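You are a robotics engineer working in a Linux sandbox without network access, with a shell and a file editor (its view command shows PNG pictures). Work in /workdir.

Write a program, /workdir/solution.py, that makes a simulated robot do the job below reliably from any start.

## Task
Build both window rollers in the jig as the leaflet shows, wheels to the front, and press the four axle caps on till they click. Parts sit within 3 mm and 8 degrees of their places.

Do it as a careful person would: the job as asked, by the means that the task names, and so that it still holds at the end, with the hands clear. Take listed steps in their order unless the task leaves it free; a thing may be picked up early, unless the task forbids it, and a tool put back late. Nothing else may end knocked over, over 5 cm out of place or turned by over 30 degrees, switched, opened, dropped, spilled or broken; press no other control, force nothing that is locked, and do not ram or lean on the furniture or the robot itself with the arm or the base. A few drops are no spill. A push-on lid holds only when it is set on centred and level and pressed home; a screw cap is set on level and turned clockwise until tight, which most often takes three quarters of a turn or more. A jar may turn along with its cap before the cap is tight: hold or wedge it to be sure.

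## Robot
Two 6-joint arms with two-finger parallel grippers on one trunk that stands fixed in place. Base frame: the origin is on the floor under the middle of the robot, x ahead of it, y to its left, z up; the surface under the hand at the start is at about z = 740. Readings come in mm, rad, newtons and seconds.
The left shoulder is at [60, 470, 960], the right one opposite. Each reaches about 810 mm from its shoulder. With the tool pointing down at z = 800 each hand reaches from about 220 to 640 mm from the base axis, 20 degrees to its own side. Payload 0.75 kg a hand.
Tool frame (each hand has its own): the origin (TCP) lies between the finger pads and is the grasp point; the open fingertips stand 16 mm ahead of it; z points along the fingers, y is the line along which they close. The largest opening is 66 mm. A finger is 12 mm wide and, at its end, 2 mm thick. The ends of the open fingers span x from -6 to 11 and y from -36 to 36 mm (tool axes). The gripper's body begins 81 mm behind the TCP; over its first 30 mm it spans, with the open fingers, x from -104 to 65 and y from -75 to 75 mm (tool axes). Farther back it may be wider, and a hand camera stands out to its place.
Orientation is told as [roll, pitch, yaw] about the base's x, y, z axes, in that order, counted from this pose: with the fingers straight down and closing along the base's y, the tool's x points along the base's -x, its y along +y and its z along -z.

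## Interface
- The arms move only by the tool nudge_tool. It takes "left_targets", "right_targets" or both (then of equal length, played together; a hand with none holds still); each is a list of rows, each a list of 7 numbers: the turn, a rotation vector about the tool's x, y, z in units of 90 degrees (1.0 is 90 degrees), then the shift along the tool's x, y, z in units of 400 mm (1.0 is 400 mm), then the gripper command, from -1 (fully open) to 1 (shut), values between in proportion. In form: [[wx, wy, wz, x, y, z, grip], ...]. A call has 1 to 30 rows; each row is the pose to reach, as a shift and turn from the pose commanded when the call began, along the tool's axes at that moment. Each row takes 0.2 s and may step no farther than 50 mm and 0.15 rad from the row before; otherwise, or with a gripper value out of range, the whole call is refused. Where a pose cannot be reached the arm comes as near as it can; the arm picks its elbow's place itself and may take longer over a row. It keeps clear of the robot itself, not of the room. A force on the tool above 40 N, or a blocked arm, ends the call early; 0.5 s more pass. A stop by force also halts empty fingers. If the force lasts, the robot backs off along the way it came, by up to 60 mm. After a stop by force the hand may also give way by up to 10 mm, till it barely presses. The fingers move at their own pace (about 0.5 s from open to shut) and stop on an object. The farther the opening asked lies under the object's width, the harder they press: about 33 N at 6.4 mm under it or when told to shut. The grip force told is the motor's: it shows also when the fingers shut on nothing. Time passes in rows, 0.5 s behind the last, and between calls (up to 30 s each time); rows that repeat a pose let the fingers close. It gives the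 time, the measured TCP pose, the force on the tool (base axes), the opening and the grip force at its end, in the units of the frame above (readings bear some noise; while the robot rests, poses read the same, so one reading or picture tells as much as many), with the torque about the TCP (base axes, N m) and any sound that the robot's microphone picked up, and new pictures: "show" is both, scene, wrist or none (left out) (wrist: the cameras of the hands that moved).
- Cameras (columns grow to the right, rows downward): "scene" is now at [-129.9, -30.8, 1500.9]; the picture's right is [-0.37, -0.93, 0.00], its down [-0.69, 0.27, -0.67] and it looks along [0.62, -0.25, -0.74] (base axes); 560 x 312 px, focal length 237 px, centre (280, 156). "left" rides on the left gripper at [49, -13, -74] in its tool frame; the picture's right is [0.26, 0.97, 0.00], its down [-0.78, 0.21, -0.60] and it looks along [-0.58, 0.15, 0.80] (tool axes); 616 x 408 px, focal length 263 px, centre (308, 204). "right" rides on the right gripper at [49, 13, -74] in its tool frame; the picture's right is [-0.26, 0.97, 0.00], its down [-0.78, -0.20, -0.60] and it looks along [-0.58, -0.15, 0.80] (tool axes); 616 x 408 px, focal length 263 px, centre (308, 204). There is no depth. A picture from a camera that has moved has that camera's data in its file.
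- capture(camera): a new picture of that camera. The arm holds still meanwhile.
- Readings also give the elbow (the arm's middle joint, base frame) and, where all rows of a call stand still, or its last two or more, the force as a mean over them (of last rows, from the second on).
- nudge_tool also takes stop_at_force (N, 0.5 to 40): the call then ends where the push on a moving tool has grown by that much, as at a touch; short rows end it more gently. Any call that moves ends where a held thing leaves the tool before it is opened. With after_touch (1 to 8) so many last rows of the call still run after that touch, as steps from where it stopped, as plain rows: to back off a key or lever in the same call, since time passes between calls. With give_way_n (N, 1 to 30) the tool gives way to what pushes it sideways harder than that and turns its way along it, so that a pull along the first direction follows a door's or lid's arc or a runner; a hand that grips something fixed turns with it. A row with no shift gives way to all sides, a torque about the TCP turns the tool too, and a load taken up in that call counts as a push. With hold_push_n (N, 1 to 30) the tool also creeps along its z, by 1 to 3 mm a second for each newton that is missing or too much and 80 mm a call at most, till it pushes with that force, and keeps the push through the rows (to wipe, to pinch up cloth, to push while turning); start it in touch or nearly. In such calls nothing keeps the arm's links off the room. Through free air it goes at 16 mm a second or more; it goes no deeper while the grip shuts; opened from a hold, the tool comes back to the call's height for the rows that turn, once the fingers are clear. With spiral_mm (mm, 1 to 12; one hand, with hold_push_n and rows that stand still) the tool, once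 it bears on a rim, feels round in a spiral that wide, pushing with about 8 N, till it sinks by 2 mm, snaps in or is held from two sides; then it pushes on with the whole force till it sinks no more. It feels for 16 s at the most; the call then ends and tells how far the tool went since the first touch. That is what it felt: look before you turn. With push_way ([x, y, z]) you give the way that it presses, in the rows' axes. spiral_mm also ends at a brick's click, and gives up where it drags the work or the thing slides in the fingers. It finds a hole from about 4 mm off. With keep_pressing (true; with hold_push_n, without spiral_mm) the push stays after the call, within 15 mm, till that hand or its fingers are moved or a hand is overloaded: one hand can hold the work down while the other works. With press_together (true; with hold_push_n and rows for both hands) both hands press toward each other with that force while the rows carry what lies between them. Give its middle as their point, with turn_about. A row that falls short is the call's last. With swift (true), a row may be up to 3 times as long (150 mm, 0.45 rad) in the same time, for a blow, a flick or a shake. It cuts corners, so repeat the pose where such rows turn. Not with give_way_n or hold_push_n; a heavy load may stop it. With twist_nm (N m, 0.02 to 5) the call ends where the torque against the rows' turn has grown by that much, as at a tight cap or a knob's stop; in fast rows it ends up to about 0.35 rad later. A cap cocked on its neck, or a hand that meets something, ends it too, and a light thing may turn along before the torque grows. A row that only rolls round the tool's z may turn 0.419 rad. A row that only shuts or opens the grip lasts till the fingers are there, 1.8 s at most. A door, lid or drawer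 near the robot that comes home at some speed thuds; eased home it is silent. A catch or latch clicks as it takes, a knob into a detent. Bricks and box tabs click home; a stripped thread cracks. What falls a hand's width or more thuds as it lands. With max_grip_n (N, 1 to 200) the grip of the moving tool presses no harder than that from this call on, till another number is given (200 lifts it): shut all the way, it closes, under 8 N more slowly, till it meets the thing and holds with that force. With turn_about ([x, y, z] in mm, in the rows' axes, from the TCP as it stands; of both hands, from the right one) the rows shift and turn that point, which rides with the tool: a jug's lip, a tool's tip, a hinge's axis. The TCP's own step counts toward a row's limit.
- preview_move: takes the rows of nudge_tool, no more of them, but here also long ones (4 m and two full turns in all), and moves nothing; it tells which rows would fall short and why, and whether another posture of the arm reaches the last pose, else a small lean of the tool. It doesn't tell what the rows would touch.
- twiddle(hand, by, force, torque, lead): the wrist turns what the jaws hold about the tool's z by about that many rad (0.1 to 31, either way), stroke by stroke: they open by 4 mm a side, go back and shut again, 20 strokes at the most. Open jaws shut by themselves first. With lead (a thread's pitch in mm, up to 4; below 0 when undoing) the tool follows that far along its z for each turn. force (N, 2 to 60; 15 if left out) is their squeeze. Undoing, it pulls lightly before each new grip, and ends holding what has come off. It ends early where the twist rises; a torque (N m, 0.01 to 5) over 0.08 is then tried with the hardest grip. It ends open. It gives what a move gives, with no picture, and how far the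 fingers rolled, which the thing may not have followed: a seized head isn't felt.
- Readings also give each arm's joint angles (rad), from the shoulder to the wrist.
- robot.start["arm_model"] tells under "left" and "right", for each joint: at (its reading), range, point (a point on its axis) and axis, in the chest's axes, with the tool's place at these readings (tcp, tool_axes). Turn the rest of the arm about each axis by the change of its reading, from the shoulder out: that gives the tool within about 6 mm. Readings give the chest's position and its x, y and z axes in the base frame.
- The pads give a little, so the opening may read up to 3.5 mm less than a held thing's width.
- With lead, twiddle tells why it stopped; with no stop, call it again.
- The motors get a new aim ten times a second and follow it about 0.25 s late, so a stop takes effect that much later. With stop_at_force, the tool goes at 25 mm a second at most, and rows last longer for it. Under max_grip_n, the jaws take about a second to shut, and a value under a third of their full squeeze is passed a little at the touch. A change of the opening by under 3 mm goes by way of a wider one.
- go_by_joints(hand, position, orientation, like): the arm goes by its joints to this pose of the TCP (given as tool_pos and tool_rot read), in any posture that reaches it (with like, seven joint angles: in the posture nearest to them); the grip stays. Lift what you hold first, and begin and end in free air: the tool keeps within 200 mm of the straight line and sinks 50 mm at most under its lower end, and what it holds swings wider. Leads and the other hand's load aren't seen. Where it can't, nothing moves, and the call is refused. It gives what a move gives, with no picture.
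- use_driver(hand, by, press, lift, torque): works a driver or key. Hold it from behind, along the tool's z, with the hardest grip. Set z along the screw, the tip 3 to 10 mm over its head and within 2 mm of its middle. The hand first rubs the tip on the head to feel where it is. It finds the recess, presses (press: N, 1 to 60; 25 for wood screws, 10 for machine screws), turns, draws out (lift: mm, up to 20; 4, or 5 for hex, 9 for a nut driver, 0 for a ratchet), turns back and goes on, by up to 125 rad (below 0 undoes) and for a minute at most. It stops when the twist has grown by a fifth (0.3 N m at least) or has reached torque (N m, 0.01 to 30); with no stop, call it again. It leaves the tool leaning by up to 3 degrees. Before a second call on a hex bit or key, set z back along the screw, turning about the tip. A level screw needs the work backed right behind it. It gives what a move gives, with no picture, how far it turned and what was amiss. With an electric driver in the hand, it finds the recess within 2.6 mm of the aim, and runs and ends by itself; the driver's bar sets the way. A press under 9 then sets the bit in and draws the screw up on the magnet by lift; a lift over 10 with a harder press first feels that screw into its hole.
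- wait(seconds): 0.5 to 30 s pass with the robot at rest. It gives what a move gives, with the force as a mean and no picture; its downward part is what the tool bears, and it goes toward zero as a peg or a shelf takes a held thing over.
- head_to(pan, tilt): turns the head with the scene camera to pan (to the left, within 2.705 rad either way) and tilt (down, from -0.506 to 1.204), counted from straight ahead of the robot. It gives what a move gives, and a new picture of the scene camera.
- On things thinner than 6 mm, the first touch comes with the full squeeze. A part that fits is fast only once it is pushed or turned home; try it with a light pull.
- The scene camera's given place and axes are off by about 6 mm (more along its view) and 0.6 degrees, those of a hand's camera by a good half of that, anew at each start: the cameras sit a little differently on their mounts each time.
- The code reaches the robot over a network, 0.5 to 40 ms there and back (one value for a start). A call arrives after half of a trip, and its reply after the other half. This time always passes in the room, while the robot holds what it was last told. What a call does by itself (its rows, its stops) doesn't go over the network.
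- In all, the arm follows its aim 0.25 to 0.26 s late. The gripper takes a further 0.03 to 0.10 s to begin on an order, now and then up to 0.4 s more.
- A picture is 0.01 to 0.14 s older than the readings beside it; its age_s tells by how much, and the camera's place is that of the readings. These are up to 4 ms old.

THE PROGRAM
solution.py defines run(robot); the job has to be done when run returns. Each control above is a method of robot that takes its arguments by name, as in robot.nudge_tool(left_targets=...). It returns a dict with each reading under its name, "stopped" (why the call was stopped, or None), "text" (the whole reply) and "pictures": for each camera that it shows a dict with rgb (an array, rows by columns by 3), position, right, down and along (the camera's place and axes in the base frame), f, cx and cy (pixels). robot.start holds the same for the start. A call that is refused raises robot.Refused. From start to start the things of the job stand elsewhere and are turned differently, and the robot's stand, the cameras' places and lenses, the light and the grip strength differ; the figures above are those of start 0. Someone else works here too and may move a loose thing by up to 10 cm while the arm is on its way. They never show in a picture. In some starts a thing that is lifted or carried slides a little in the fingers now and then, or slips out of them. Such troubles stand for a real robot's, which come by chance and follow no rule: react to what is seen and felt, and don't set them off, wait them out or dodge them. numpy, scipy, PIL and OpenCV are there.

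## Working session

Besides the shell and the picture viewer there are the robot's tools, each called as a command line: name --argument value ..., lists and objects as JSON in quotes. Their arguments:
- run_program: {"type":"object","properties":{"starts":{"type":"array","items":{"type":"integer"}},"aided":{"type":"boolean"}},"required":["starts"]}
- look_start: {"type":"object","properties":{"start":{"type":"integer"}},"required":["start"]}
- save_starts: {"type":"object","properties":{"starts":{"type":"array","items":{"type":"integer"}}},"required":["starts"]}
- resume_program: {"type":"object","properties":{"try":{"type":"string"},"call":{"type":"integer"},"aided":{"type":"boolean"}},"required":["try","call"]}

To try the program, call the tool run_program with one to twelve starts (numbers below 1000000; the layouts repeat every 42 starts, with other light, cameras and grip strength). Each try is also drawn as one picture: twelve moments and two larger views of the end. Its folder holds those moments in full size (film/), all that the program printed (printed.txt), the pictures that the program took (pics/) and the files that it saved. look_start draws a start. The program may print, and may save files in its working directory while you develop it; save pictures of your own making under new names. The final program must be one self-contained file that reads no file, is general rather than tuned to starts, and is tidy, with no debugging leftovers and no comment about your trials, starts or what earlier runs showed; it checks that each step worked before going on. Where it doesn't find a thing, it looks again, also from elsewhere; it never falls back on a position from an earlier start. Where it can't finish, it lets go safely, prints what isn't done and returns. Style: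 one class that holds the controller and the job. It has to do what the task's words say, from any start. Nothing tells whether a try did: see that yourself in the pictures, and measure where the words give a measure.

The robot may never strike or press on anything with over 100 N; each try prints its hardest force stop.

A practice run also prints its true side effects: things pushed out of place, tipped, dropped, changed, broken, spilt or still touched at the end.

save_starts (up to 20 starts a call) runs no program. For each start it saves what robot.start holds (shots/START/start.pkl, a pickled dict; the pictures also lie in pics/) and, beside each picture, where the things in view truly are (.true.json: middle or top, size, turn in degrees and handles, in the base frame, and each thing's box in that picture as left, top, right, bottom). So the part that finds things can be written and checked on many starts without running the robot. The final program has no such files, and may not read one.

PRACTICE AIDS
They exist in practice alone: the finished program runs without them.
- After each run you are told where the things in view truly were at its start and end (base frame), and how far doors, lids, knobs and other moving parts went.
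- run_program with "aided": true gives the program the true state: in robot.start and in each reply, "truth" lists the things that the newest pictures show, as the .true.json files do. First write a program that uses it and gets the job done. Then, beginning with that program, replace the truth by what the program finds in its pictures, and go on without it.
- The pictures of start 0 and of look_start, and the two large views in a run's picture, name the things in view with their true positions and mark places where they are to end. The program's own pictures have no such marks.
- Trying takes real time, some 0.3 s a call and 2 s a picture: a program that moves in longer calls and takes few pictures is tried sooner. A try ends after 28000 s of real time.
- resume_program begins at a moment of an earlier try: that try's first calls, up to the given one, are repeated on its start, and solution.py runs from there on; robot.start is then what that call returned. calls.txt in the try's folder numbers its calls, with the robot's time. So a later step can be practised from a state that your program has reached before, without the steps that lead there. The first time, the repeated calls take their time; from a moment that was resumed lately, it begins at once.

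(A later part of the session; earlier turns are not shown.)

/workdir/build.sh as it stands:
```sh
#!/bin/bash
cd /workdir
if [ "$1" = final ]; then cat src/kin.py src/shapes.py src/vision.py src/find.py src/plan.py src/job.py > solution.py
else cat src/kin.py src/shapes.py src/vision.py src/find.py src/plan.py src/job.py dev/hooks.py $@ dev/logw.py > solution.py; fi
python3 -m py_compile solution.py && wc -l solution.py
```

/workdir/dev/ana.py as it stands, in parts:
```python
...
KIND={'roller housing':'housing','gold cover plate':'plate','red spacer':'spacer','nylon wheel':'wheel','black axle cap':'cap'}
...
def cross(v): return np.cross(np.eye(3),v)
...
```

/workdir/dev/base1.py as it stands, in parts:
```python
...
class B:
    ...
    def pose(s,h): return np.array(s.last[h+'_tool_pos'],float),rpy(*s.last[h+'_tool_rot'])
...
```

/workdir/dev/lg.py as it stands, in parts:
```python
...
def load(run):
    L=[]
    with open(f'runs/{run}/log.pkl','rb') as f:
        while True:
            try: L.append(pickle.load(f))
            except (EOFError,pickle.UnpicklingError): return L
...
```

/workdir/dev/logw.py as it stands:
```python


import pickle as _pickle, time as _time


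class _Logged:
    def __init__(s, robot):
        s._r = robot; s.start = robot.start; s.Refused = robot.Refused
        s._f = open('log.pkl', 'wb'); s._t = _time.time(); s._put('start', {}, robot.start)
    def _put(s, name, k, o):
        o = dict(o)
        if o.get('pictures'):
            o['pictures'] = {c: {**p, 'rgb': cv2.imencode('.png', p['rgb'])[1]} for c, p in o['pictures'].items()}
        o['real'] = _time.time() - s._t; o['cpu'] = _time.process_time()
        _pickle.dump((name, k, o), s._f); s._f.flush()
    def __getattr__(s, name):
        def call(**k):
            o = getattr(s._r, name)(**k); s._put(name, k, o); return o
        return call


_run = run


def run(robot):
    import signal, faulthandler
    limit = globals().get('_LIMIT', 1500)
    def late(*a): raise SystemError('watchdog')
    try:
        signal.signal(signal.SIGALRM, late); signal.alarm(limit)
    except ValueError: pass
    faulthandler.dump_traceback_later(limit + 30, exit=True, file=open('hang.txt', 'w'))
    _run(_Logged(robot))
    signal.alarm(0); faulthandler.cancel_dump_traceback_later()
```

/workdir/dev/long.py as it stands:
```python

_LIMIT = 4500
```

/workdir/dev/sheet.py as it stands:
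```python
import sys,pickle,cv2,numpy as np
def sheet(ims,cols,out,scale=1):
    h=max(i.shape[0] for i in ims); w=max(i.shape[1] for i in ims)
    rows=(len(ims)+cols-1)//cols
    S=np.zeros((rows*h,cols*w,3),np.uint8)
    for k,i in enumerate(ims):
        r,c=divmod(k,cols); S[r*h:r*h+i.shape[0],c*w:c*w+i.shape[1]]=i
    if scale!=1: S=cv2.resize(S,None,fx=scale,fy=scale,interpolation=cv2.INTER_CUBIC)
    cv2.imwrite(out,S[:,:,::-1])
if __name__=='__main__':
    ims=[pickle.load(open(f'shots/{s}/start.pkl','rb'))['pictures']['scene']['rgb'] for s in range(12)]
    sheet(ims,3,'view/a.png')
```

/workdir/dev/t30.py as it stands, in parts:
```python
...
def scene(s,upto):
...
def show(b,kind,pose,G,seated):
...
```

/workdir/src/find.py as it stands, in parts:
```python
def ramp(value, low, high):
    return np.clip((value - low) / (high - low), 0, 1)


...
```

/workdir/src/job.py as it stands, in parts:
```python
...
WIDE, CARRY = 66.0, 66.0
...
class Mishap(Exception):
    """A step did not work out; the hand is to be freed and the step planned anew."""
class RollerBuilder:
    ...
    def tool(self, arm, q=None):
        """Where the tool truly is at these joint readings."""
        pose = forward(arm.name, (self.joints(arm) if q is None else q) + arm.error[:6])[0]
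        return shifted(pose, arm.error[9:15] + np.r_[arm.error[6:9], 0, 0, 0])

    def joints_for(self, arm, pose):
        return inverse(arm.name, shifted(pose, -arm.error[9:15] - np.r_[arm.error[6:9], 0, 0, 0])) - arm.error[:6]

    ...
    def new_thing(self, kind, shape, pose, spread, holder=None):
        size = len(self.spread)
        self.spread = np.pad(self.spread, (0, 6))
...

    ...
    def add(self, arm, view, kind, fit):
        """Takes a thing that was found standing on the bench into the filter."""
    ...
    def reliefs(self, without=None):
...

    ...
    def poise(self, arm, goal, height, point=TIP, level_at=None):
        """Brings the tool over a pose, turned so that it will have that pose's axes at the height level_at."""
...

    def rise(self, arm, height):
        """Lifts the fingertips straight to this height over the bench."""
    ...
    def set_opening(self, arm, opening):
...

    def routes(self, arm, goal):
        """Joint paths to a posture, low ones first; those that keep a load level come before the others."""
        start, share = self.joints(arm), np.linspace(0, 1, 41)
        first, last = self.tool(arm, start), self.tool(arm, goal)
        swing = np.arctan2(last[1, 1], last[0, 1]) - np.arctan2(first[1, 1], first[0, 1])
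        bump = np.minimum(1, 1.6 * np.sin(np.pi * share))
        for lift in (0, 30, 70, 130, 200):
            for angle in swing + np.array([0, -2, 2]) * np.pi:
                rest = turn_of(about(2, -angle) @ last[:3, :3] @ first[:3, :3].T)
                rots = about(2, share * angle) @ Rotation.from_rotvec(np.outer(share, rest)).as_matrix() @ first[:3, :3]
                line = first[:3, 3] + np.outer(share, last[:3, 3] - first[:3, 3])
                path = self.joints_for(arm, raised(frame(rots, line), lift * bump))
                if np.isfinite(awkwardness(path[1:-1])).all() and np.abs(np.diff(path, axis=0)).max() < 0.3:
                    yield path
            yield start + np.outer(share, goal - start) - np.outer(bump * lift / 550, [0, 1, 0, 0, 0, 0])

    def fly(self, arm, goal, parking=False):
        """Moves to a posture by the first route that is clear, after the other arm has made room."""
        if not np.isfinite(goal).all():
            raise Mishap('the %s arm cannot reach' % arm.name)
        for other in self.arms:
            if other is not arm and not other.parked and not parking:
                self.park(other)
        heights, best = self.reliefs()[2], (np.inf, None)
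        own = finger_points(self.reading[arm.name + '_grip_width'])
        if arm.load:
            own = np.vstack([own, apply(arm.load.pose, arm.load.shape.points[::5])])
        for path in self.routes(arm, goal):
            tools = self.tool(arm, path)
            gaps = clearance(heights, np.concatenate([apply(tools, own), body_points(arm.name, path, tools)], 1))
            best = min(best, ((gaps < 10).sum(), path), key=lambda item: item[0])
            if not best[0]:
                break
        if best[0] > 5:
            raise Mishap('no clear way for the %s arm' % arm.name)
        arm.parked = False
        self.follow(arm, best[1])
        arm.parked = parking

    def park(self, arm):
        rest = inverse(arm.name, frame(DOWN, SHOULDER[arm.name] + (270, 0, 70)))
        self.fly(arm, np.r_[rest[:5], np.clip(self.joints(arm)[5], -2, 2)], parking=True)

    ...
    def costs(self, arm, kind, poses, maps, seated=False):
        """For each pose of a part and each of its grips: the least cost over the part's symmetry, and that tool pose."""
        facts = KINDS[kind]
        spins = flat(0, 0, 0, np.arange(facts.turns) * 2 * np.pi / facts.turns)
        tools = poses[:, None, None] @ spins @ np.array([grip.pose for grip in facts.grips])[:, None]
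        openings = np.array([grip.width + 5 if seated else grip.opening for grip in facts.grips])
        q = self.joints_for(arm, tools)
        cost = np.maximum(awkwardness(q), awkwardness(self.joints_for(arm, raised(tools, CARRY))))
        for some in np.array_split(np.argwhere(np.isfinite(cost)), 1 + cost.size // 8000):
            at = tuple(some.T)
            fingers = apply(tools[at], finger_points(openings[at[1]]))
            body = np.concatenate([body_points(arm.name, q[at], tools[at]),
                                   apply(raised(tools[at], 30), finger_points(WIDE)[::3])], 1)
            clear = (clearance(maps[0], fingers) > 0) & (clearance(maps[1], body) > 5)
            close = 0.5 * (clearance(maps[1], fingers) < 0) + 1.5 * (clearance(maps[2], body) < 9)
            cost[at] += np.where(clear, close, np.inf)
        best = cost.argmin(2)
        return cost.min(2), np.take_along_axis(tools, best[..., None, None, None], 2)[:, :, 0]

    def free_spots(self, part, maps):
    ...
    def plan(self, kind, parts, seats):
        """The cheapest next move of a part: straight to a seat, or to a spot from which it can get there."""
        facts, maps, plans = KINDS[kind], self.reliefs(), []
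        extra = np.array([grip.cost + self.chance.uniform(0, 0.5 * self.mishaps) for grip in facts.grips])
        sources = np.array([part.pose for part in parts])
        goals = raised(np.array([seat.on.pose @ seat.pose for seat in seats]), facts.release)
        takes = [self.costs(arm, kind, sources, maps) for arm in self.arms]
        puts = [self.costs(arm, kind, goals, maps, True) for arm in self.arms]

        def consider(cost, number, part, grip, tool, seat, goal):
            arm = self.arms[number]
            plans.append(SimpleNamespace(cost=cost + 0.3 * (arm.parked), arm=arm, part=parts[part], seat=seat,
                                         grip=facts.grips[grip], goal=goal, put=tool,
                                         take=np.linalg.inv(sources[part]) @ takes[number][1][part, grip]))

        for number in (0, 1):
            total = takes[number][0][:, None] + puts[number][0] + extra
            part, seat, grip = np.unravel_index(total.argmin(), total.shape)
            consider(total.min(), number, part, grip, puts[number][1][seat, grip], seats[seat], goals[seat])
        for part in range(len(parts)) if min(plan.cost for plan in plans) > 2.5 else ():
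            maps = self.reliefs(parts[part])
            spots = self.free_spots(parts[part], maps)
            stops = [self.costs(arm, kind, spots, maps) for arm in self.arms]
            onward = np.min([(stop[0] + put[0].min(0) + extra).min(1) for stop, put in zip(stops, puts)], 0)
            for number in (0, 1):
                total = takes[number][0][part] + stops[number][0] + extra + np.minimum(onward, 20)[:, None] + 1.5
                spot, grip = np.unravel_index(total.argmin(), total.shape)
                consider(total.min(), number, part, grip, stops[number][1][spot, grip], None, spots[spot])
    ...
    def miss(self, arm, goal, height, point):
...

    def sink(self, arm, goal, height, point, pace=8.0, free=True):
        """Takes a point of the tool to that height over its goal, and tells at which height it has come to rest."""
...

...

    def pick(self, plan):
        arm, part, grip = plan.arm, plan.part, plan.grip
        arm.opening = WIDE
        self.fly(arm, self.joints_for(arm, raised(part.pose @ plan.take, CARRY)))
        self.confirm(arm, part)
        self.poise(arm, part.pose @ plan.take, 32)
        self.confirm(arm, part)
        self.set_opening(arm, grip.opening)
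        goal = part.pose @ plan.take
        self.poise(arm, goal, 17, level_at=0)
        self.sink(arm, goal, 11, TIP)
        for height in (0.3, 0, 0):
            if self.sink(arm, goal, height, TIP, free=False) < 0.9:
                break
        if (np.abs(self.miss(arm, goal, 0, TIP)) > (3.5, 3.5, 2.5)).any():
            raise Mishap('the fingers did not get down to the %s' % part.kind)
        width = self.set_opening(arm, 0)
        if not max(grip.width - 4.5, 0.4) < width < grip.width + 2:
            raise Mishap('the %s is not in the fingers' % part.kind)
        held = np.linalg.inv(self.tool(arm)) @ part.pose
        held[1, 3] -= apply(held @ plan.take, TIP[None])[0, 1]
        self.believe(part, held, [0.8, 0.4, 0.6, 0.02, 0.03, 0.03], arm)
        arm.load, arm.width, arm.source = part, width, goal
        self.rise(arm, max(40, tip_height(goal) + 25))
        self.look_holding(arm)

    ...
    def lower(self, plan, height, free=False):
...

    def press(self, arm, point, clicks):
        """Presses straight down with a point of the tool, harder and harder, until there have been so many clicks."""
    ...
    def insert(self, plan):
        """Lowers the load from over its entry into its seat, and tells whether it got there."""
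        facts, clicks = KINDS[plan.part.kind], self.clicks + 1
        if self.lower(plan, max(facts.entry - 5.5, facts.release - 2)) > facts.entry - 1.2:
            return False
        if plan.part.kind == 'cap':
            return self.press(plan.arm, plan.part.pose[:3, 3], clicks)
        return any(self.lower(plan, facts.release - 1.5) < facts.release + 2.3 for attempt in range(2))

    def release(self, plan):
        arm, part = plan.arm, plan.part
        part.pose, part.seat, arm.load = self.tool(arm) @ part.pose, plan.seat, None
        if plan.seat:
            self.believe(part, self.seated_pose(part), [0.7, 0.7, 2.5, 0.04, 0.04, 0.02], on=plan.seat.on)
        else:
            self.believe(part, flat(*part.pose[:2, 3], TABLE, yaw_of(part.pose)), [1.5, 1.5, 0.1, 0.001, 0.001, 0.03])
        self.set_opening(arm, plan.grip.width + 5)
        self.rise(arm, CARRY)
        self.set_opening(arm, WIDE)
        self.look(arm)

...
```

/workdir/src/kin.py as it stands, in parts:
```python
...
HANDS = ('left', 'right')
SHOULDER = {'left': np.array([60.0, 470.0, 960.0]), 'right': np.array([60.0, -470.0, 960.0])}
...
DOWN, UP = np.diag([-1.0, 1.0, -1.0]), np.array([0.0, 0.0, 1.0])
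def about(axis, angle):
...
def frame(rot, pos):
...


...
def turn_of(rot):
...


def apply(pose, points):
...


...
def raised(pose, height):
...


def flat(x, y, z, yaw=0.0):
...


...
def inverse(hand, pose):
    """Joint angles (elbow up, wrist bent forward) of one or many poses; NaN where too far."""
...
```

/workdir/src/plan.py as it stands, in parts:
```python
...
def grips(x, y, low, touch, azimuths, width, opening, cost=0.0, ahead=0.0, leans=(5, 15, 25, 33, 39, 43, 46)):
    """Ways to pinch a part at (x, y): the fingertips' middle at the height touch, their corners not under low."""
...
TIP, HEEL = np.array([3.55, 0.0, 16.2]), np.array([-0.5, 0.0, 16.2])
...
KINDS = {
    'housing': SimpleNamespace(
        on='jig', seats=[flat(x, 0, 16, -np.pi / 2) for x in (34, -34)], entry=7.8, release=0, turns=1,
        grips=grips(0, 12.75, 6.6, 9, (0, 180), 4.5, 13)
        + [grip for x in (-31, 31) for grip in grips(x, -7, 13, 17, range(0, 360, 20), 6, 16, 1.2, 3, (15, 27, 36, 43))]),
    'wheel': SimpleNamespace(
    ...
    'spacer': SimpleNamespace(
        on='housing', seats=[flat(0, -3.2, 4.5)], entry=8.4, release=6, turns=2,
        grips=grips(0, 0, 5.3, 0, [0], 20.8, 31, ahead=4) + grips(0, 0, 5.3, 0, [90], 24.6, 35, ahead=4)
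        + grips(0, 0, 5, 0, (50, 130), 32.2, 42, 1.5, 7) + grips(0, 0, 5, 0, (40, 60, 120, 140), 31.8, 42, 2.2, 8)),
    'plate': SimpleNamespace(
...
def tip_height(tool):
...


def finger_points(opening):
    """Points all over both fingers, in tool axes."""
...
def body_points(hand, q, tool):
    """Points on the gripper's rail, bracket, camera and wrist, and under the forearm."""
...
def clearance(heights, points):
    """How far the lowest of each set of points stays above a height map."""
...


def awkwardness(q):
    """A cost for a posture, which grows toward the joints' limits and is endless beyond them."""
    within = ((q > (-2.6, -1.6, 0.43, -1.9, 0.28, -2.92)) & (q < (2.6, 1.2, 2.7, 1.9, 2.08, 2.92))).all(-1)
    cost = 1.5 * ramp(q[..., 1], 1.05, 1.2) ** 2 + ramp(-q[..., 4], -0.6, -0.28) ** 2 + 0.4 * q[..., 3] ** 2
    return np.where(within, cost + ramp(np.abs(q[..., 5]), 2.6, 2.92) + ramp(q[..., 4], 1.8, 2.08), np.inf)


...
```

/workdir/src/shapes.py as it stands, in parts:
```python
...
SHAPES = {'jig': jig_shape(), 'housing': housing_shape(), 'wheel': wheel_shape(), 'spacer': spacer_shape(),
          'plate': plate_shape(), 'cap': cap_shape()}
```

```bash
cd /workdir && cat dev/lg.py; cat > dev/q.py <<'E'
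import sys, pickle, numpy as np
np.set_printoptions(suppress=True, precision=3, linewidth=200)
run, a, b, hand = sys.argv[1], int(sys.argv[2]), int(sys.argv[3]), sys.argv[4]
f = open('runs/%s/log.pkl' % run, 'rb'); n = 0
while n <= b:
    try: name, k, o = pickle.load(f)
    except EOFError: break
    if name in ('start', 'look', 'survey'): continue
    n += 1
    if a <= n <= b: print(n, name, len(k.get(hand + '_targets', [])), np.array(o[hand + '_joint angles']), o[hand + '_tool_pos'], o[hand + '_grip_width'], o['clock'], o['stopped'] or '', *[l for l in o['text'].split('\n') if 'reach' in l or 'heard' in l])
E
python3 dev/q.py 017_start2 409 416 right; echo; python3 dev/q.py 017_start2 327 330 right; echo;  python3 dev/q.py 017_start7 102 106 right; echo; python3 dev/q.py 017_start11 341 345 right
```

```text
import pickle,cv2,numpy as np,glob,os
np.set_printoptions(suppress=True,precision=3,linewidth=170)
def load(run):
    L=[]
    with open(f'runs/{run}/log.pkl','rb') as f:
        while True:
            try: L.append(pickle.load(f))
            except (EOFError,pickle.UnpicklingError): return L
def dec(p):
    if p['rgb'].ndim<3: p={**p,'rgb':cv2.imdecode(p['rgb'],1)}
    return p
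def crop(im,x0,y0,x1,y1,k=4,gamma=1):
    c=im[y0:y1,x0:x1]
    if gamma!=1: c=(255*(c/255.)**gamma).astype(np.uint8)
    return cv2.resize(c,None,fx=k,fy=k,interpolation=cv2.INTER_CUBIC)
from sheet import sheet
409 nudge_tool 6 [0.661 1.201 0.    0.55  0.183 0.754 2.892] [608.9, -10.7, 800.8] 30.7 829.1 
410 nudge_tool 1 [0.661 1.201 0.    0.55  0.183 0.754 2.892] [608.9, -10.6, 800.8] 30.7 829.9 
411 nudge_tool 5 [0.665 1.225 0.    0.503 0.171 0.787 2.901] [609.1, -9.5, 798.9] 30.7 832.3 
412 nudge_tool 1 [0.665 1.225 0.    0.503 0.171 0.787 2.901] [609.2, -9.4, 798.9] 30.7 833.0 
413 nudge_tool 6 [0.663 1.229 0.    0.503 0.168 0.777 2.902] [611.0, -10.1, 797.8] 30.7 835.5 
414 nudge_tool 1 [0.663 1.229 0.    0.503 0.168 0.777 2.902] [610.9, -10.1, 797.5] 30.7 836.3 
415 nudge_tool 7 [0.663 1.23  0.    0.527 0.178 0.752 2.894] [608.8, -10.4, 789.2] 30.7 839.1 
416 nudge_tool 8 [0.663 1.222 0.    0.539 0.171 0.763 2.899] [606.9, -12.2, 788.7] 30.7 840.5  right hand out of reach, approached as far as the arm can: row 4 (row 4: joint 2 at its end (1 is at the shoulder); short by 4.0 mm and 0.0 rad)

327 nudge_tool 3 [0.778 0.991 0.    1.182 0.979 0.85  1.449] [393.8, 34.4, 760.7] 30.7 663.1 
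328 nudge_tool 8 [0.78  0.927 0.    1.197 0.949 0.876 1.504] [393.9, 35.3, 791.6] 30.7 665.2 
329 nudge_tool 1 [0.78  0.927 0.    1.197 0.948 0.876 1.504] [393.8, 35.3, 791.7] 30.7 666.0 
330 nudge_tool 7 [0.78  0.878 0.    1.201 0.925 0.906 1.543] [393.0, 35.6, 816.7] 0.0 668.0 stopped in row 7 (right hand): the held thing left the tool; the commanded pose is now the measured one

102 nudge_tool 8 [0.846 0.918 0.    1.084 0.36  0.794 2.414] [432.4, 26.5, 790.5] 5.0 228.2 
103 nudge_tool 1 [0.846 0.916 0.    1.082 0.36  0.794 2.414] [432.5, 26.7, 790.9] 5.0 228.9 
104 nudge_tool 7 [0.846 0.874 0.    1.079 0.344 0.838 2.433] [432.4, 26.3, 815.1] 5.0 231.6 
105 nudge_tool 20 [ 0.808  0.801  0.     0.963 -0.005  0.963  0.36 ] [496.7, -14.1, 884.9] 5.0 236.4 
106 nudge_tool 20 [ 0.796  0.82   0.     0.916 -0.15   1.011 -0.438] [521.1, -35.7, 889.0] 0.0 238.7 stopped in row 9 (right hand): the held thing left the tool; the commanded pose is now the measured one

341 nudge_tool 6 [0.33  0.787 0.    1.522 0.784 0.791 1.4  ] [512.2, -209.2, 758.4] 14.2 680.7 
342 nudge_tool 3 [0.33  0.791 0.    1.517 0.784 0.792 1.4  ] [513.3, -208.6, 758.6] 3.0 681.8 
343 nudge_tool 8 [0.332 0.724 0.    1.522 0.745 0.831 1.457] [514.1, -208.0, 788.5] 3.0 684.0 
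344 nudge_tool 1 [0.332 0.724 0.    1.522 0.744 0.833 1.457] [513.8, -208.1, 788.5] 3.0 684.7 
345 nudge_tool 7 [0.332 0.672 0.    1.515 0.709 0.88  1.515] [514.0, -207.6, 815.5] 0.0 687.5 stopped in row 7 (right hand): the held thing left the tool; the commanded pose is now the measured one
```

```bash
cd /workdir && cat > dev/t31.py <<'E'
from t30 import *
import glob
st=pickle.load(open(sorted(glob.glob('shots/*/start.pkl'))[0],'rb'))
print([j['range'] for j in st['arm_model']['right']['joints']] if 'joints' in st['arm_model']['right'] else st['arm_model']['right'].keys())
for lay in (2,12,0):
    b=scene(lay,'spacer'); pose=raised(b.things[1].pose@KINDS['spacer'].seats[0],5); print(lay, pose[:3,3])
    for arm in b.arms:
        for az in (90,100,110,120,130,140,160,170,180,0,10,20,40,50,60,70,80):
            row=[]
            for g in grips(0,0,5,0,[az],32,42,0,7,(25,33,39,43,46,50,55,60)):
                q=np.array([b.joints_for(arm,pose@flat(0,0,0,np.pi*k)@g.pose) for k in (0,1)])
                row.append(np.nanmin(np.r_[q[:,1],9]))
            if min(row)<1.3: print(arm.name[0],az,np.array(row).round(2))
E
PYTHONPATH=dev python3 dev/t31.py
```

```text
Traceback (most recent call last):
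  File "/workdir/dev/t31.py", line 1, in <module>
    from t30 import *
  File "/workdir/dev/t30.py", line 1, in <module>
    from ana import *
  File "/workdir/dev/ana.py", line 1, in <module>
    from lg import *
  File "/workdir/dev/lg.py", line 1, in <module>
    import pickle,cv2,numpy as np,glob,os
ModuleNotFoundError: No module named 'cv2'
```

```bash
cd /workdir && echo $PYTHONPATH; python3 dev/t31.py
```

```text
dict_keys(['at', 'range', 'point', 'axis', 'slides', 'tcp', 'tool_axes'])
2 [615.8  -4.  765.5]
l 20 [9.   9.   9.   9.   1.35 1.29 1.25 1.25]
l 40 [9.   9.   1.26 1.19 1.16 1.13 1.12 1.12]
l 50 [9.   9.   1.24 1.17 1.15 1.12 1.11 1.11]
l 60 [9.   9.   1.26 1.19 1.16 1.14 1.12 1.12]
l 70 [9.   9.   9.   1.26 1.22 1.19 1.17 1.17]
l 80 [9.   9.   9.   9.   1.39 1.3  1.27 1.26]
r 100 [9.   9.   9.   1.37 1.29 1.25 1.23 1.22]
r 110 [9.   9.   1.29 1.21 1.18 1.16 1.14 1.14]
r 120 [9.   9.   1.21 1.16 1.13 1.11 1.1  1.1 ]
r 130 [9.   9.   1.19 1.14 1.12 1.1  1.09 1.09]
r 140 [9.   9.   1.21 1.16 1.13 1.11 1.1  1.1 ]
r 160 [9.   9.   9.   1.37 1.29 1.25 1.23 1.22]
12 [615.8  46.  765.5]
l 90 [9.   9.   1.25 1.21 1.19 1.17 1.17 1.18]
l 10 [9.   9.   9.   1.3  1.27 1.25 1.24 1.24]
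l 20 [9.   1.31 1.19 1.15 1.14 1.13 1.12 1.13]
l 40 [9.   1.13 1.07 1.04 1.03 1.02 1.01 1.02]
l 50 [9.   1.11 1.05 1.02 1.01 1.   1.   1.01]
l 60 [9.   1.12 1.05 1.03 1.01 1.   1.   1.01]
l 70 [9.   1.15 1.08 1.05 1.04 1.03 1.03 1.04]
l 80 [9.   1.23 1.14 1.11 1.1  1.08 1.08 1.09]
r 120 [9.   9.   9.   9.   9.   1.37 1.29 1.27]
r 130 [9.   9.   9.   9.   9.   1.3  1.25 1.23]
r 140 [9.   9.   9.   9.   9.   1.32 1.26 1.24]
0 [615.8 -54.  765.5]
l 40 [9.   9.   9.   9.   9.   1.4  1.3  1.27]
l 50 [9.   9.   9.   9.   9.   1.38 1.29 1.26]
r 90 [9.   1.33 1.2  1.17 1.15 1.14 1.14 1.15]
r 100 [9.   1.18 1.11 1.08 1.07 1.06 1.06 1.07]
r 110 [9.   1.12 1.06 1.03 1.02 1.01 1.01 1.02]
r 120 [1.28 1.09 1.03 1.01 1.   0.99 0.99 1.  ]
r 130 [1.27 1.09 1.03 1.   0.99 0.98 0.98 0.99]
r 140 [1.33 1.1  1.04 1.02 1.01 1.   1.   1.01]
r 160 [9.   1.25 1.16 1.13 1.12 1.11 1.11 1.12]
r 170 [9.   9.   1.33 1.26 1.24 1.22 1.22 1.23]
r 80 [9.   9.   9.   1.37 1.32 1.29 1.28 1.28]
```

```bash
cd /workdir && cat > dev/t32.py <<'E'
from t30 import *
for lay in (2,12):
  b=scene(lay,'spacer'); pose=raised(b.things[1].pose@KINDS['spacer'].seats[0],6); print(lay)
  for ahead in (7,4):
    show(b,'spacer',pose,[('%d/%d'%(a,ahead),grips(0,0,5,0,[a],32.2,42,0,ahead,(39,43,46,49))) for a in (40,50,55,60,120,125,130,135,140)],True)
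E
python3 dev/t32.py | awk '$2!=1 || NF<3'
```

```text
2
l 0 40/7 j c1.8/f1/b37 c1.3/f1/b36 c1.2/f1/b28
l 0 55/7 j j c1.8/f1/b31 c1.8/f-1/b28
l 0 60/7 j c1.8/f2/b27 c1.2/f2/b28 c1.2/f2/b28
r 0 120/7 j c1.2/f2/b27 c0.9/f2/b28 c1.0/f2/b26
r 0 125/7 j j c1.6/f1/b31 c1.7/f-1/b26
r 0 135/7 j j c1.6/f1/b36 c1.7/f-1/b28
r 0 140/7 j c1.2/f1/b37 c0.9/f1/b36 c1.0/f1/b28
l 0 40/4 j c1.6/f1/b37 c1.1/f1/b36 c1.1/f0/b28
l 0 55/4 j j c1.7/f2/b31 c1.7/f2/b28
l 0 60/4 j c1.5/f-2/b31 c1.0/f-3/b31 c1.1/f-4/b28
r 0 120/4 c2.1/f-1/b31 c1.1/f-2/b31 c0.8/f-3/b31 c1.0/f-4/b26
r 0 125/4 j j c1.6/f2/b31 c1.7/f2/b26
r 0 135/4 j j c1.6/f1/b34 c1.7/f-1/b28
r 0 140/4 c2.1/f1/b37 c1.1/f1/b37 c0.8/f1/b36 c1.0/f0/b28
12
l 0 40/7 c0.3/f1/b37 c0.4/f1/b37 c0.7/f1/b36 c1.2/f1/b28
l 0 60/7 c0.9/f2/b30 c1.0/f2/b27 c1.1/f2/b28 j
l 0 40/4 c0.3/f1/b37 c0.4/f1/b37 c0.8/f1/b36 c1.3/f0/b28
l 0 60/4 c0.9/f-1/b31 c1.0/f-2/b31 c1.1/f-3/b31 j
```

```bash
cd /workdir && cp -r src tmp/src_017 && python3 - <<'E'
import re
p='src/job.py'; s=open(p).read()
old=s[s.index("    def routes(self, arm, goal):"):s.index("    def park(self, arm):")]
new='''    def routes(self, arm, goal):
        """Joint paths to a posture, low ones first; those that keep a load level come before the others."""
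        start, share = self.joints(arm), np.linspace(0, 1, 41)
        first, last = self.tool(arm, start), self.tool(arm, goal)
        swing = np.arctan2(last[1, 1], last[0, 1]) - np.arctan2(first[1, 1], first[0, 1])
        bump = np.minimum(1, 1.6 * np.sin(np.pi * share))
        for back, lift in ((0, 0), (0, 30), (0, 70), (60, 30), (0, 130), (120, 70), (0, 200)):
            way = ramp(share, 0.1, 0.9) if lift > 30 or back else share
            for angle in swing + np.array([0, -2, 2]) * np.pi:
                rest = turn_of(about(2, -angle) @ last[:3, :3] @ first[:3, :3].T)
                rots = about(2, way * angle) @ Rotation.from_rotvec(np.outer(way, rest)).as_matrix() @ first[:3, :3]
                line = first[:3, 3] + np.outer(way, last[:3, 3] - first[:3, 3]) + np.outer(bump, (-back, 0, lift))
                path = self.joints_for(arm, frame(rots, line))
                if np.isfinite(awkwardness(path[1:-1])).all() and np.abs(np.diff(path, axis=0)).max() < 0.3:
                    yield path
            yield start + np.outer(way, goal - start) + np.outer(bump, [0, -lift - back, 1.5 * back, 0, 0, 0]) / 550

    def fly(self, arm, goal, parking=False):
        """Moves to a posture by the first route that is clear, after the other arm has made room."""
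        if not np.isfinite(goal).all():
            raise Mishap('the %s arm cannot reach' % arm.name)
        for other in self.arms:
            if other is not arm and not other.parked and not parking:
                self.park(other)
        maps, best = self.reliefs(), (np.inf, None)
        own = finger_points(self.reading[arm.name + '_grip_width'])
        if arm.load:
            own = np.vstack([own, apply(arm.load.pose, arm.load.shape.points[::5])])
        for path in self.routes(arm, goal):
            tools = self.tool(arm, path)
            points = np.concatenate([apply(tools, own), body_points(arm.name, path, tools)], 1)
            tight, wide = clearance(maps[1], points), clearance(maps[2], points)
            if tight.min() > min(6, tight[0] - 1, tight[-1] - 1):
                best = min(best, ((wide < 10).sum(), path), key=lambda item: item[0])
            if not best[0]:
                break
        if best[1] is None:
            raise Mishap('no clear way for the %s arm' % arm.name)
        arm.parked = False
        self.follow(arm, best[1])
        arm.parked = parking

'''
s=s.replace(old,new)
open(p,'w').write(s)
E
cat > dev/flytest.py <<'E'
from ana import *
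import sys,time
for f in ('plan','job'): exec(open(f'src/{f}.py').read())
A=pickle.load(open('dev/all.pkl','rb'))
class B(RollerBuilder):
    def joints(s,arm): return s.q[arm.name]
    def follow(s,arm,path,*a,**k):
        tools=s.tool(arm,path); own=finger_points(s.reading[arm.name+'_grip_width'])
        if arm.load: own=np.vstack([own, apply(arm.load.pose, arm.load.shape.points[::5])])
        pts=np.concatenate([apply(tools,own),body_points(arm.name,path,tools)],1); m=s.reliefs()
        n=(clearance(m[2],pts)<10).sum(); s.q[arm.name]=path[-1]
        tilt=np.degrees(np.arccos(np.clip((tools@arm.load.pose)[:,2,2],-1,1))).max() if arm.load else 0
        s.stat.append((bool(arm.load),tools[:,2,3].max()-740,tilt))
        if n: s.out.append('[%d %.0f]'%(n,clearance(m[1],pts).min()))
for s in map(int,sys.argv[1:]):
    (jx,jy),T=A[s]; b=B(SimpleNamespace(start={'left_grip_width':66,'right_grip_width':66})); t0=time.time(); out=b.out=[]; b.stat=[]
    b.q={h:inverse(h, frame(DOWN, SHOULDER[h] + (270, 0, 70))) for h in HANDS}
    for a in b.arms: a.parked=True
    b.jig=b.new_thing('jig',SHAPES['jig'],flat(jx,jy,740.),np.ones(6)); b.things=[b.jig]
    for t in T:
        if t['name'] in KIND: k=KIND[t['name']]; b.things.append(b.new_thing(k,SHAPES[k],flat(*t['centre'][:2],740.,np.radians(t['yaw'])),np.ones(6)))
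    for kind,F in KINDS.items():
        seats=[SimpleNamespace(on=t,pose=p) for t in b.things if t.kind==F.on for p in F.seats]
        for it in range(10):
            parts=[t for t in b.things if t.kind==kind and not t.seat]
            if not seats or not parts: break
            try: p=b.plan(kind,parts,seats)
            except Mishap as e: out.append('FAIL '+kind+str([(t.pose[:2,3]-(jx,jy)) for t in parts])); break
            if p.cost>2.5: out.append(f"{kind[:2]}{p.arm.name[0].upper()}{np.degrees(np.arctan2(p.grip.pose[1,2],p.grip.pose[0,2]))%360:.0f}/{np.degrees(np.arccos(-p.grip.pose[2,2])):.0f}{'' if p.seat else '~'}:{p.cost:.1f}")
            arm=p.arm; key=arm.name+'_grip_width'
            try:
                b.fly(arm,b.joints_for(arm,raised(p.part.pose@p.take,CARRY)))
                g=p.part.pose@p.take; b.q[arm.name]=b.joints_for(arm,raised(g,CARRY-tip_height(g))); b.reading[key]=p.grip.width
                p.part.pose,p.part.holder,arm.load=np.linalg.inv(p.take),arm,p.part
                b.fly(arm,b.joints_for(arm, raised(p.put, min(CARRY, CARRY + 8 - tip_height(p.put)))))
            except Mishap as e: out.append('FLY %s %s'%(kind,e))
            b.q[arm.name]=b.joints_for(arm,raised(p.put,CARRY-tip_height(p.put))); b.reading[key]=66; p.part.holder=arm.load=None
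            p.part.pose=p.seat.on.pose@p.seat.pose if p.seat else p.goal; p.part.seat=p.seat
            seats=[x for x in seats if x is not p.seat]
    st=np.array([x[1:] for x in b.stat if x[0]])
    print(s,f'{time.time()-t0:.0f}s','z',np.sort(st[:,0])[-3:].astype(int),'tilt',np.sort(st[:,1])[-3:].astype(int),*out,flush=True)
E
python3 - <<'E'
p='/workdir/src/plan.py'; s=open(p).read()
s=s.replace('''entry=8.4, release=6, turns=2,''','''entry=8.4, release=6.8, turns=2,''')
s=s.replace('''        + grips(0, 0, 5, 0, (50, 130), 32.2, 42, 1.5, 7) + grips(0, 0, 5, 0, (40, 60, 120, 140), 31.8, 42, 2.2, 8)),''',
'''        + [grip for skew, cost in ((0, 1.5), (5, 1.6), (10, 3))
           for grip in grips(0, 0, 4.2, 0, {50 - skew, 50 + skew, 130 - skew, 130 + skew}, 32, 42, cost, 6 + skew / 6)]),''')
s=s.replace('''(2.6, 1.2, 2.7, 1.9, 2.08, 2.92))).all(-1)''','''(2.6, 1.2, 2.7, 1.9, 2.08, 2.92))).all(-1)''')
s=s.replace('''cost = 1.5 * ramp(q[..., 1], 1.05, 1.2) ** 2 +''','''cost = 3.5 * ramp(q[..., 1], 1.05, 1.2) ** 3 +''')
s=s.replace("grips(0, 0, 4.2, 0, {50 - skew, 50 + skew, 130 - skew, 130 + skew}, 32,","grips(0, 0, 4.2, 0, np.unique(np.add.outer((50, 130), (-skew, skew))), 32,")
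open(p,'w').write(s)
E
(python3 dev/flytest.py 1 2 16 12 13 0 3 4 5 7 9 > tmp/a.txt 2>&1 &  python3 dev/flytest.py 32 26 28 33 14 15 11 6 8 10 > tmp/b.txt 2>&1; wait); cat tmp/a.txt tmp/b.txt
```

```text
1 15s z [107 114 155] tilt [26 27 58] spL55/25:3.7 [2 23] [2 37]
2 14s z [110 141 164] tilt [73 74 79] hoL40/15~:4.8 spL90/15~:7.4 spR140/43:5.9 plR180/15~:6.7 plR111/46:5.2
16 8s z [ 92 108 247] tilt [58 73 84] hoL60/36:3.9 spL55/46:6.9 plR111/46:5.4
12 15s z [108 153 155] tilt [60 69 73] spR90/25~:4.7 spL45/39:3.0 plR270/25~:4.4
13 13s z [112 115 154] tilt [38 49 49] hoL220/27~:4.5
0 14s z [ 89  92 152] tilt [53 58 59] hoL120/15~:4.5 whL0/15~:2.8 spL90/25~:3.9 plR180/15~:3.0
3 7s z [88 88 88] tilt [27 41 59]
4 7s z [116 151 159] tilt [ 8 38 57] hoL260/27~:4.1 [2 49]
5 10s z [108 115 165] tilt [56 59 65] hoL0/15~:3.4 spR125/33:3.2 plR111/33:3.2
7 5s z [ 95 105 119] tilt [32 36 74]
9 7s z [ 88  94 116] tilt [21 45 61] hoL0/15~:3.6
32 21s z [ 96  97 106] tilt [60 61 70] spR0/15~:2.6 spL0/15~:7.5 spR140/43:5.9 plR0/15~:2.8 plR78/15~:7.8 plR111/46:5.2
26 9s z [88 88 96] tilt [26 26 66] hoL200/27~:4.0
28 10s z [ 89 101 106] tilt [41 58 66] hoL220/15~:6.3 whL0/15~:2.8 plR180/15~:2.9
33 17s z [ 88 112 113] tilt [25 47 63] plR270/33~:2.7
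14 7s z [88 88 88] tilt [ 0  0 16]
15 12s z [ 89  96 155] tilt [30 41 64] plR0/5~:2.7
11 4s z [ 97 105 107] tilt [26 44 59]
6 9s z [88 88 89] tilt [0 0 0] hoL300/15~:3.5
8 7s z [ 88  88 157] tilt [14 24 39]
10 8s z [ 88 106 152] tilt [ 0 19 52]
```

```bash
cd /workdir && grep -h -A1 'release$' runs/01[5-7]*/trace.txt | awk '$2=="open"{printf "%.1f\n",$4-$3}' | sort -n | uniq -c | tr '\n' ';'; python3 - <<'E'
p='/workdir/src/job.py'; s=open(p).read()
def rep(a,b):
    global s
    assert s.count(a)==1,a
    s=s.replace(a,b)
rep('''        """For each pose of a part and each of its grips: the least cost over the part's symmetry, and that tool pose."""
''','''        """For each pose of a part and each grip: the least cost over the part's symmetry, and that tool pose.

        All grips are listed twice, for the wrist rolled either way, since a load stays level while it keeps to one.
        """
''')
rep('''        best = cost.argmin(2)
        return cost.min(2), np.take_along_axis(tools, best[..., None, None, None], 2)[:, :, 0]
''','''        cost = np.hstack([cost + 0.4 * np.fmax(0, side * q[..., 5]) for side in (-1, 1)])
        return cost.min(2), np.take_along_axis(np.hstack([tools, tools]), cost.argmin(2)[..., None, None, None], 2)[:, :, 0]
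''')
rep('''        facts, maps, plans = KINDS[kind], self.reliefs(), []
        extra = np.array([grip.cost + self.chance.uniform(0, 0.5 * self.mishaps) for grip in facts.grips])
''','''        facts, maps, plans = KINDS[kind], self.reliefs(), []
        extra = np.tile([grip.cost + self.chance.uniform(0, 0.3 * self.mishaps) for grip in facts.grips], 2)
''')
rep("grip=facts.grips[grip], goal=goal","grip=(2 * facts.grips)[grip], goal=goal")
rep("if min(plan.cost for plan in plans) > 2.5 else ()","if min(plan.cost for plan in plans) > 3 else ()")
rep('''        self.poise(arm, goal, 17, level_at=0)
        self.sink(arm, goal, 11, TIP)
        for height in (0.3, 0, 0):
            if self.sink(arm, goal, height, TIP, free=False) < 0.9:
                break
        if (np.abs(self.miss(arm, goal, 0, TIP)) > (3.5, 3.5, 2.5)).any():
            raise Mishap('the fingers did not get down to the %s' % part.kind)
''','''        if not any(self.straddle(arm, goal, leeway) for leeway in (1.0, 1.2, 1.6)):
            raise Mishap('the fingers did not get down to the %s' % part.kind)
''')
rep('''    def pick(self, plan):
''','''    def straddle(self, arm, goal, leeway):
        """Lowers the open fingers to a pose, and tells whether they have come near enough to it."""
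        self.poise(arm, goal, 17, level_at=0)
        self.sink(arm, goal, 11, TIP)
        any(self.sink(arm, goal, height, TIP, free=False) < 1.3 for height in (0.3, 0, 0))
        axes = np.array([np.cross(goal[:3, 1], UP), goal[:3, 1], UP])
        return (np.abs(axes @ self.miss(arm, goal, -0.3, TIP)) < leeway * np.array([2.0, 2.5, 1.7])).all()

    def pick(self, plan):
''')
rep('''        if self.lower(plan, max(facts.entry - 5.5, facts.release - 2)) > facts.entry - 1.2:
            return False
        if plan.part.kind == 'cap':
            return self.press(plan.arm, plan.part.pose[:3, 3], clicks)
        return any(self.lower(plan, facts.release - 1.5) < facts.release + 2.3 for attempt in range(2))
''','''        first = max(facts.entry - 5.5, facts.release - 2)
        height = self.lower(plan, first)
        if height > facts.entry - 1.2:
            return False
        if plan.part.kind == 'cap':
            return self.press(plan.arm, plan.part.pose[:3, 3], clicks)
        return height < facts.release or any(self.lower(plan, facts.release - 1.5) < facts.release + 2.3 for again in range(2))
''')
rep('''        self.set_opening(arm, plan.grip.width + 5)
        self.rise(arm, CARRY)
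''','''        if self.set_opening(arm, plan.grip.width + 5) < plan.grip.width + 4.3:
            self.set_opening(arm, plan.grip.width + 1.8)  # The fingers are wedged between the part's neighbours.
        self.rise(arm, CARRY)
''')
open(p,'w').write(s)
E
(python3 dev/flytest.py 1 2 16 12 13 0 3 4 5 7 9 > tmp/a.txt 2>&1 &  python3 dev/flytest.py 32 26 28 33 14 15 11 6 8 10 > tmp/b.txt 2>&1; wait); cat tmp/a.txt tmp/b.txt
```

```text
      1 -1.1;      1 -0.8;      2 -0.6;      1 -0.5;      2 -0.4;     12 -0.3;     11 -0.2;     15 -0.1;     16 0.0;      9 0.1;      8 0.2;      4 0.4;1 11s z [ 88 114 155] tilt [ 0  0 15] spL55/25:4.6 [2 41] [2 37]
2 11s z [88 88 98] tilt [ 0  0 52] hoL120/15~:5.0 hoR140/36:2.5 spL90/15~:7.5 spR140/43:5.9 plR180/15~:6.8 plR111/46:5.2
16 7s z [ 87  89 247] tilt [ 0 58 84] hoL60/36:5.0 spL55/46:6.9 plR111/46:5.4
12 11s z [ 88  97 153] tilt [12 24 60] spR0/5~:4.7 spL45/39:3.1 plR0/15~:5.0
13 8s z [ 88  88 116] tilt [ 0 14 18] hoL240/15~:5.5 hoR100/15:2.6
0 10s z [ 88  88 106] tilt [ 0  0 24] hoL120/15~:4.5 whL0/15~:2.9 spL90/25~:3.9 plR180/15~:3.3
3 5s z [88 88 88] tilt [0 0 0]
4 6s z [ 89 116 159] tilt [0 0 8] hoL260/27~:4.1 [2 49]
5 9s z [ 88 108 115] tilt [14 28 59] hoL0/15~:3.5 spR125/33:3.8 plR78/25~:4.1
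7 5s z [88 88 89] tilt [0 0 0] hoL180/5~:3.4
9 8s z [ 89 104 116] tilt [ 0 21 24] hoL0/15~:3.6
32 19s z [87 87 88] tilt [0 0 0] hoR0/25~:4.2 spR0/15~:2.7 spL0/15~:7.5 spR140/43:6.0 plR90/43:2.8 plR78/15~:8.1 plR111/46:5.2
26 6s z [88 88 96] tilt [ 0  0 66] hoL200/27~:4.0
28 7s z [ 88  88 106] tilt [ 0  0 39] hoL220/15~:6.3 whL0/15~:2.9 plR180/15~:3.2
33 9s z [ 89 106 116] tilt [ 0 28 35] spL135/39:2.7 plR270/25~:3.4
14 4s z [88 88 88] tilt [ 0  0 16]
15 8s z [ 88  89 155] tilt [ 0 17 64] plR0/5~:2.7
11 5s z [ 88 105 147] tilt [ 0 22 34]
6 7s z [88 88 89] tilt [0 0 0] hoL0/15~:2.6 hoL220/15~:3.6
8 5s z [ 88  89 157] tilt [ 0 12 39]
10 7s z [ 88  88 115] tilt [0 0 0]
```

```bash
cd /workdir && grep -A1 'release$' runs/01[5-7]*/trace.txt | awk '$3=="open" && $5-$4<-0.45'; ./build.sh dev/long.py
```

```text
runs/017_start1/trace.txt- 225   open 25.8 25.2
runs/017_start13/trace.txt- 340   open 29.6 28.5
runs/017_start2/trace.txt- 366   open 25.8 25.2
runs/017_start26/trace.txt- 291   open 25.8 25.3
runs/017_start7/trace.txt- 310   open 29.6 28.8
1475 solution.py
```

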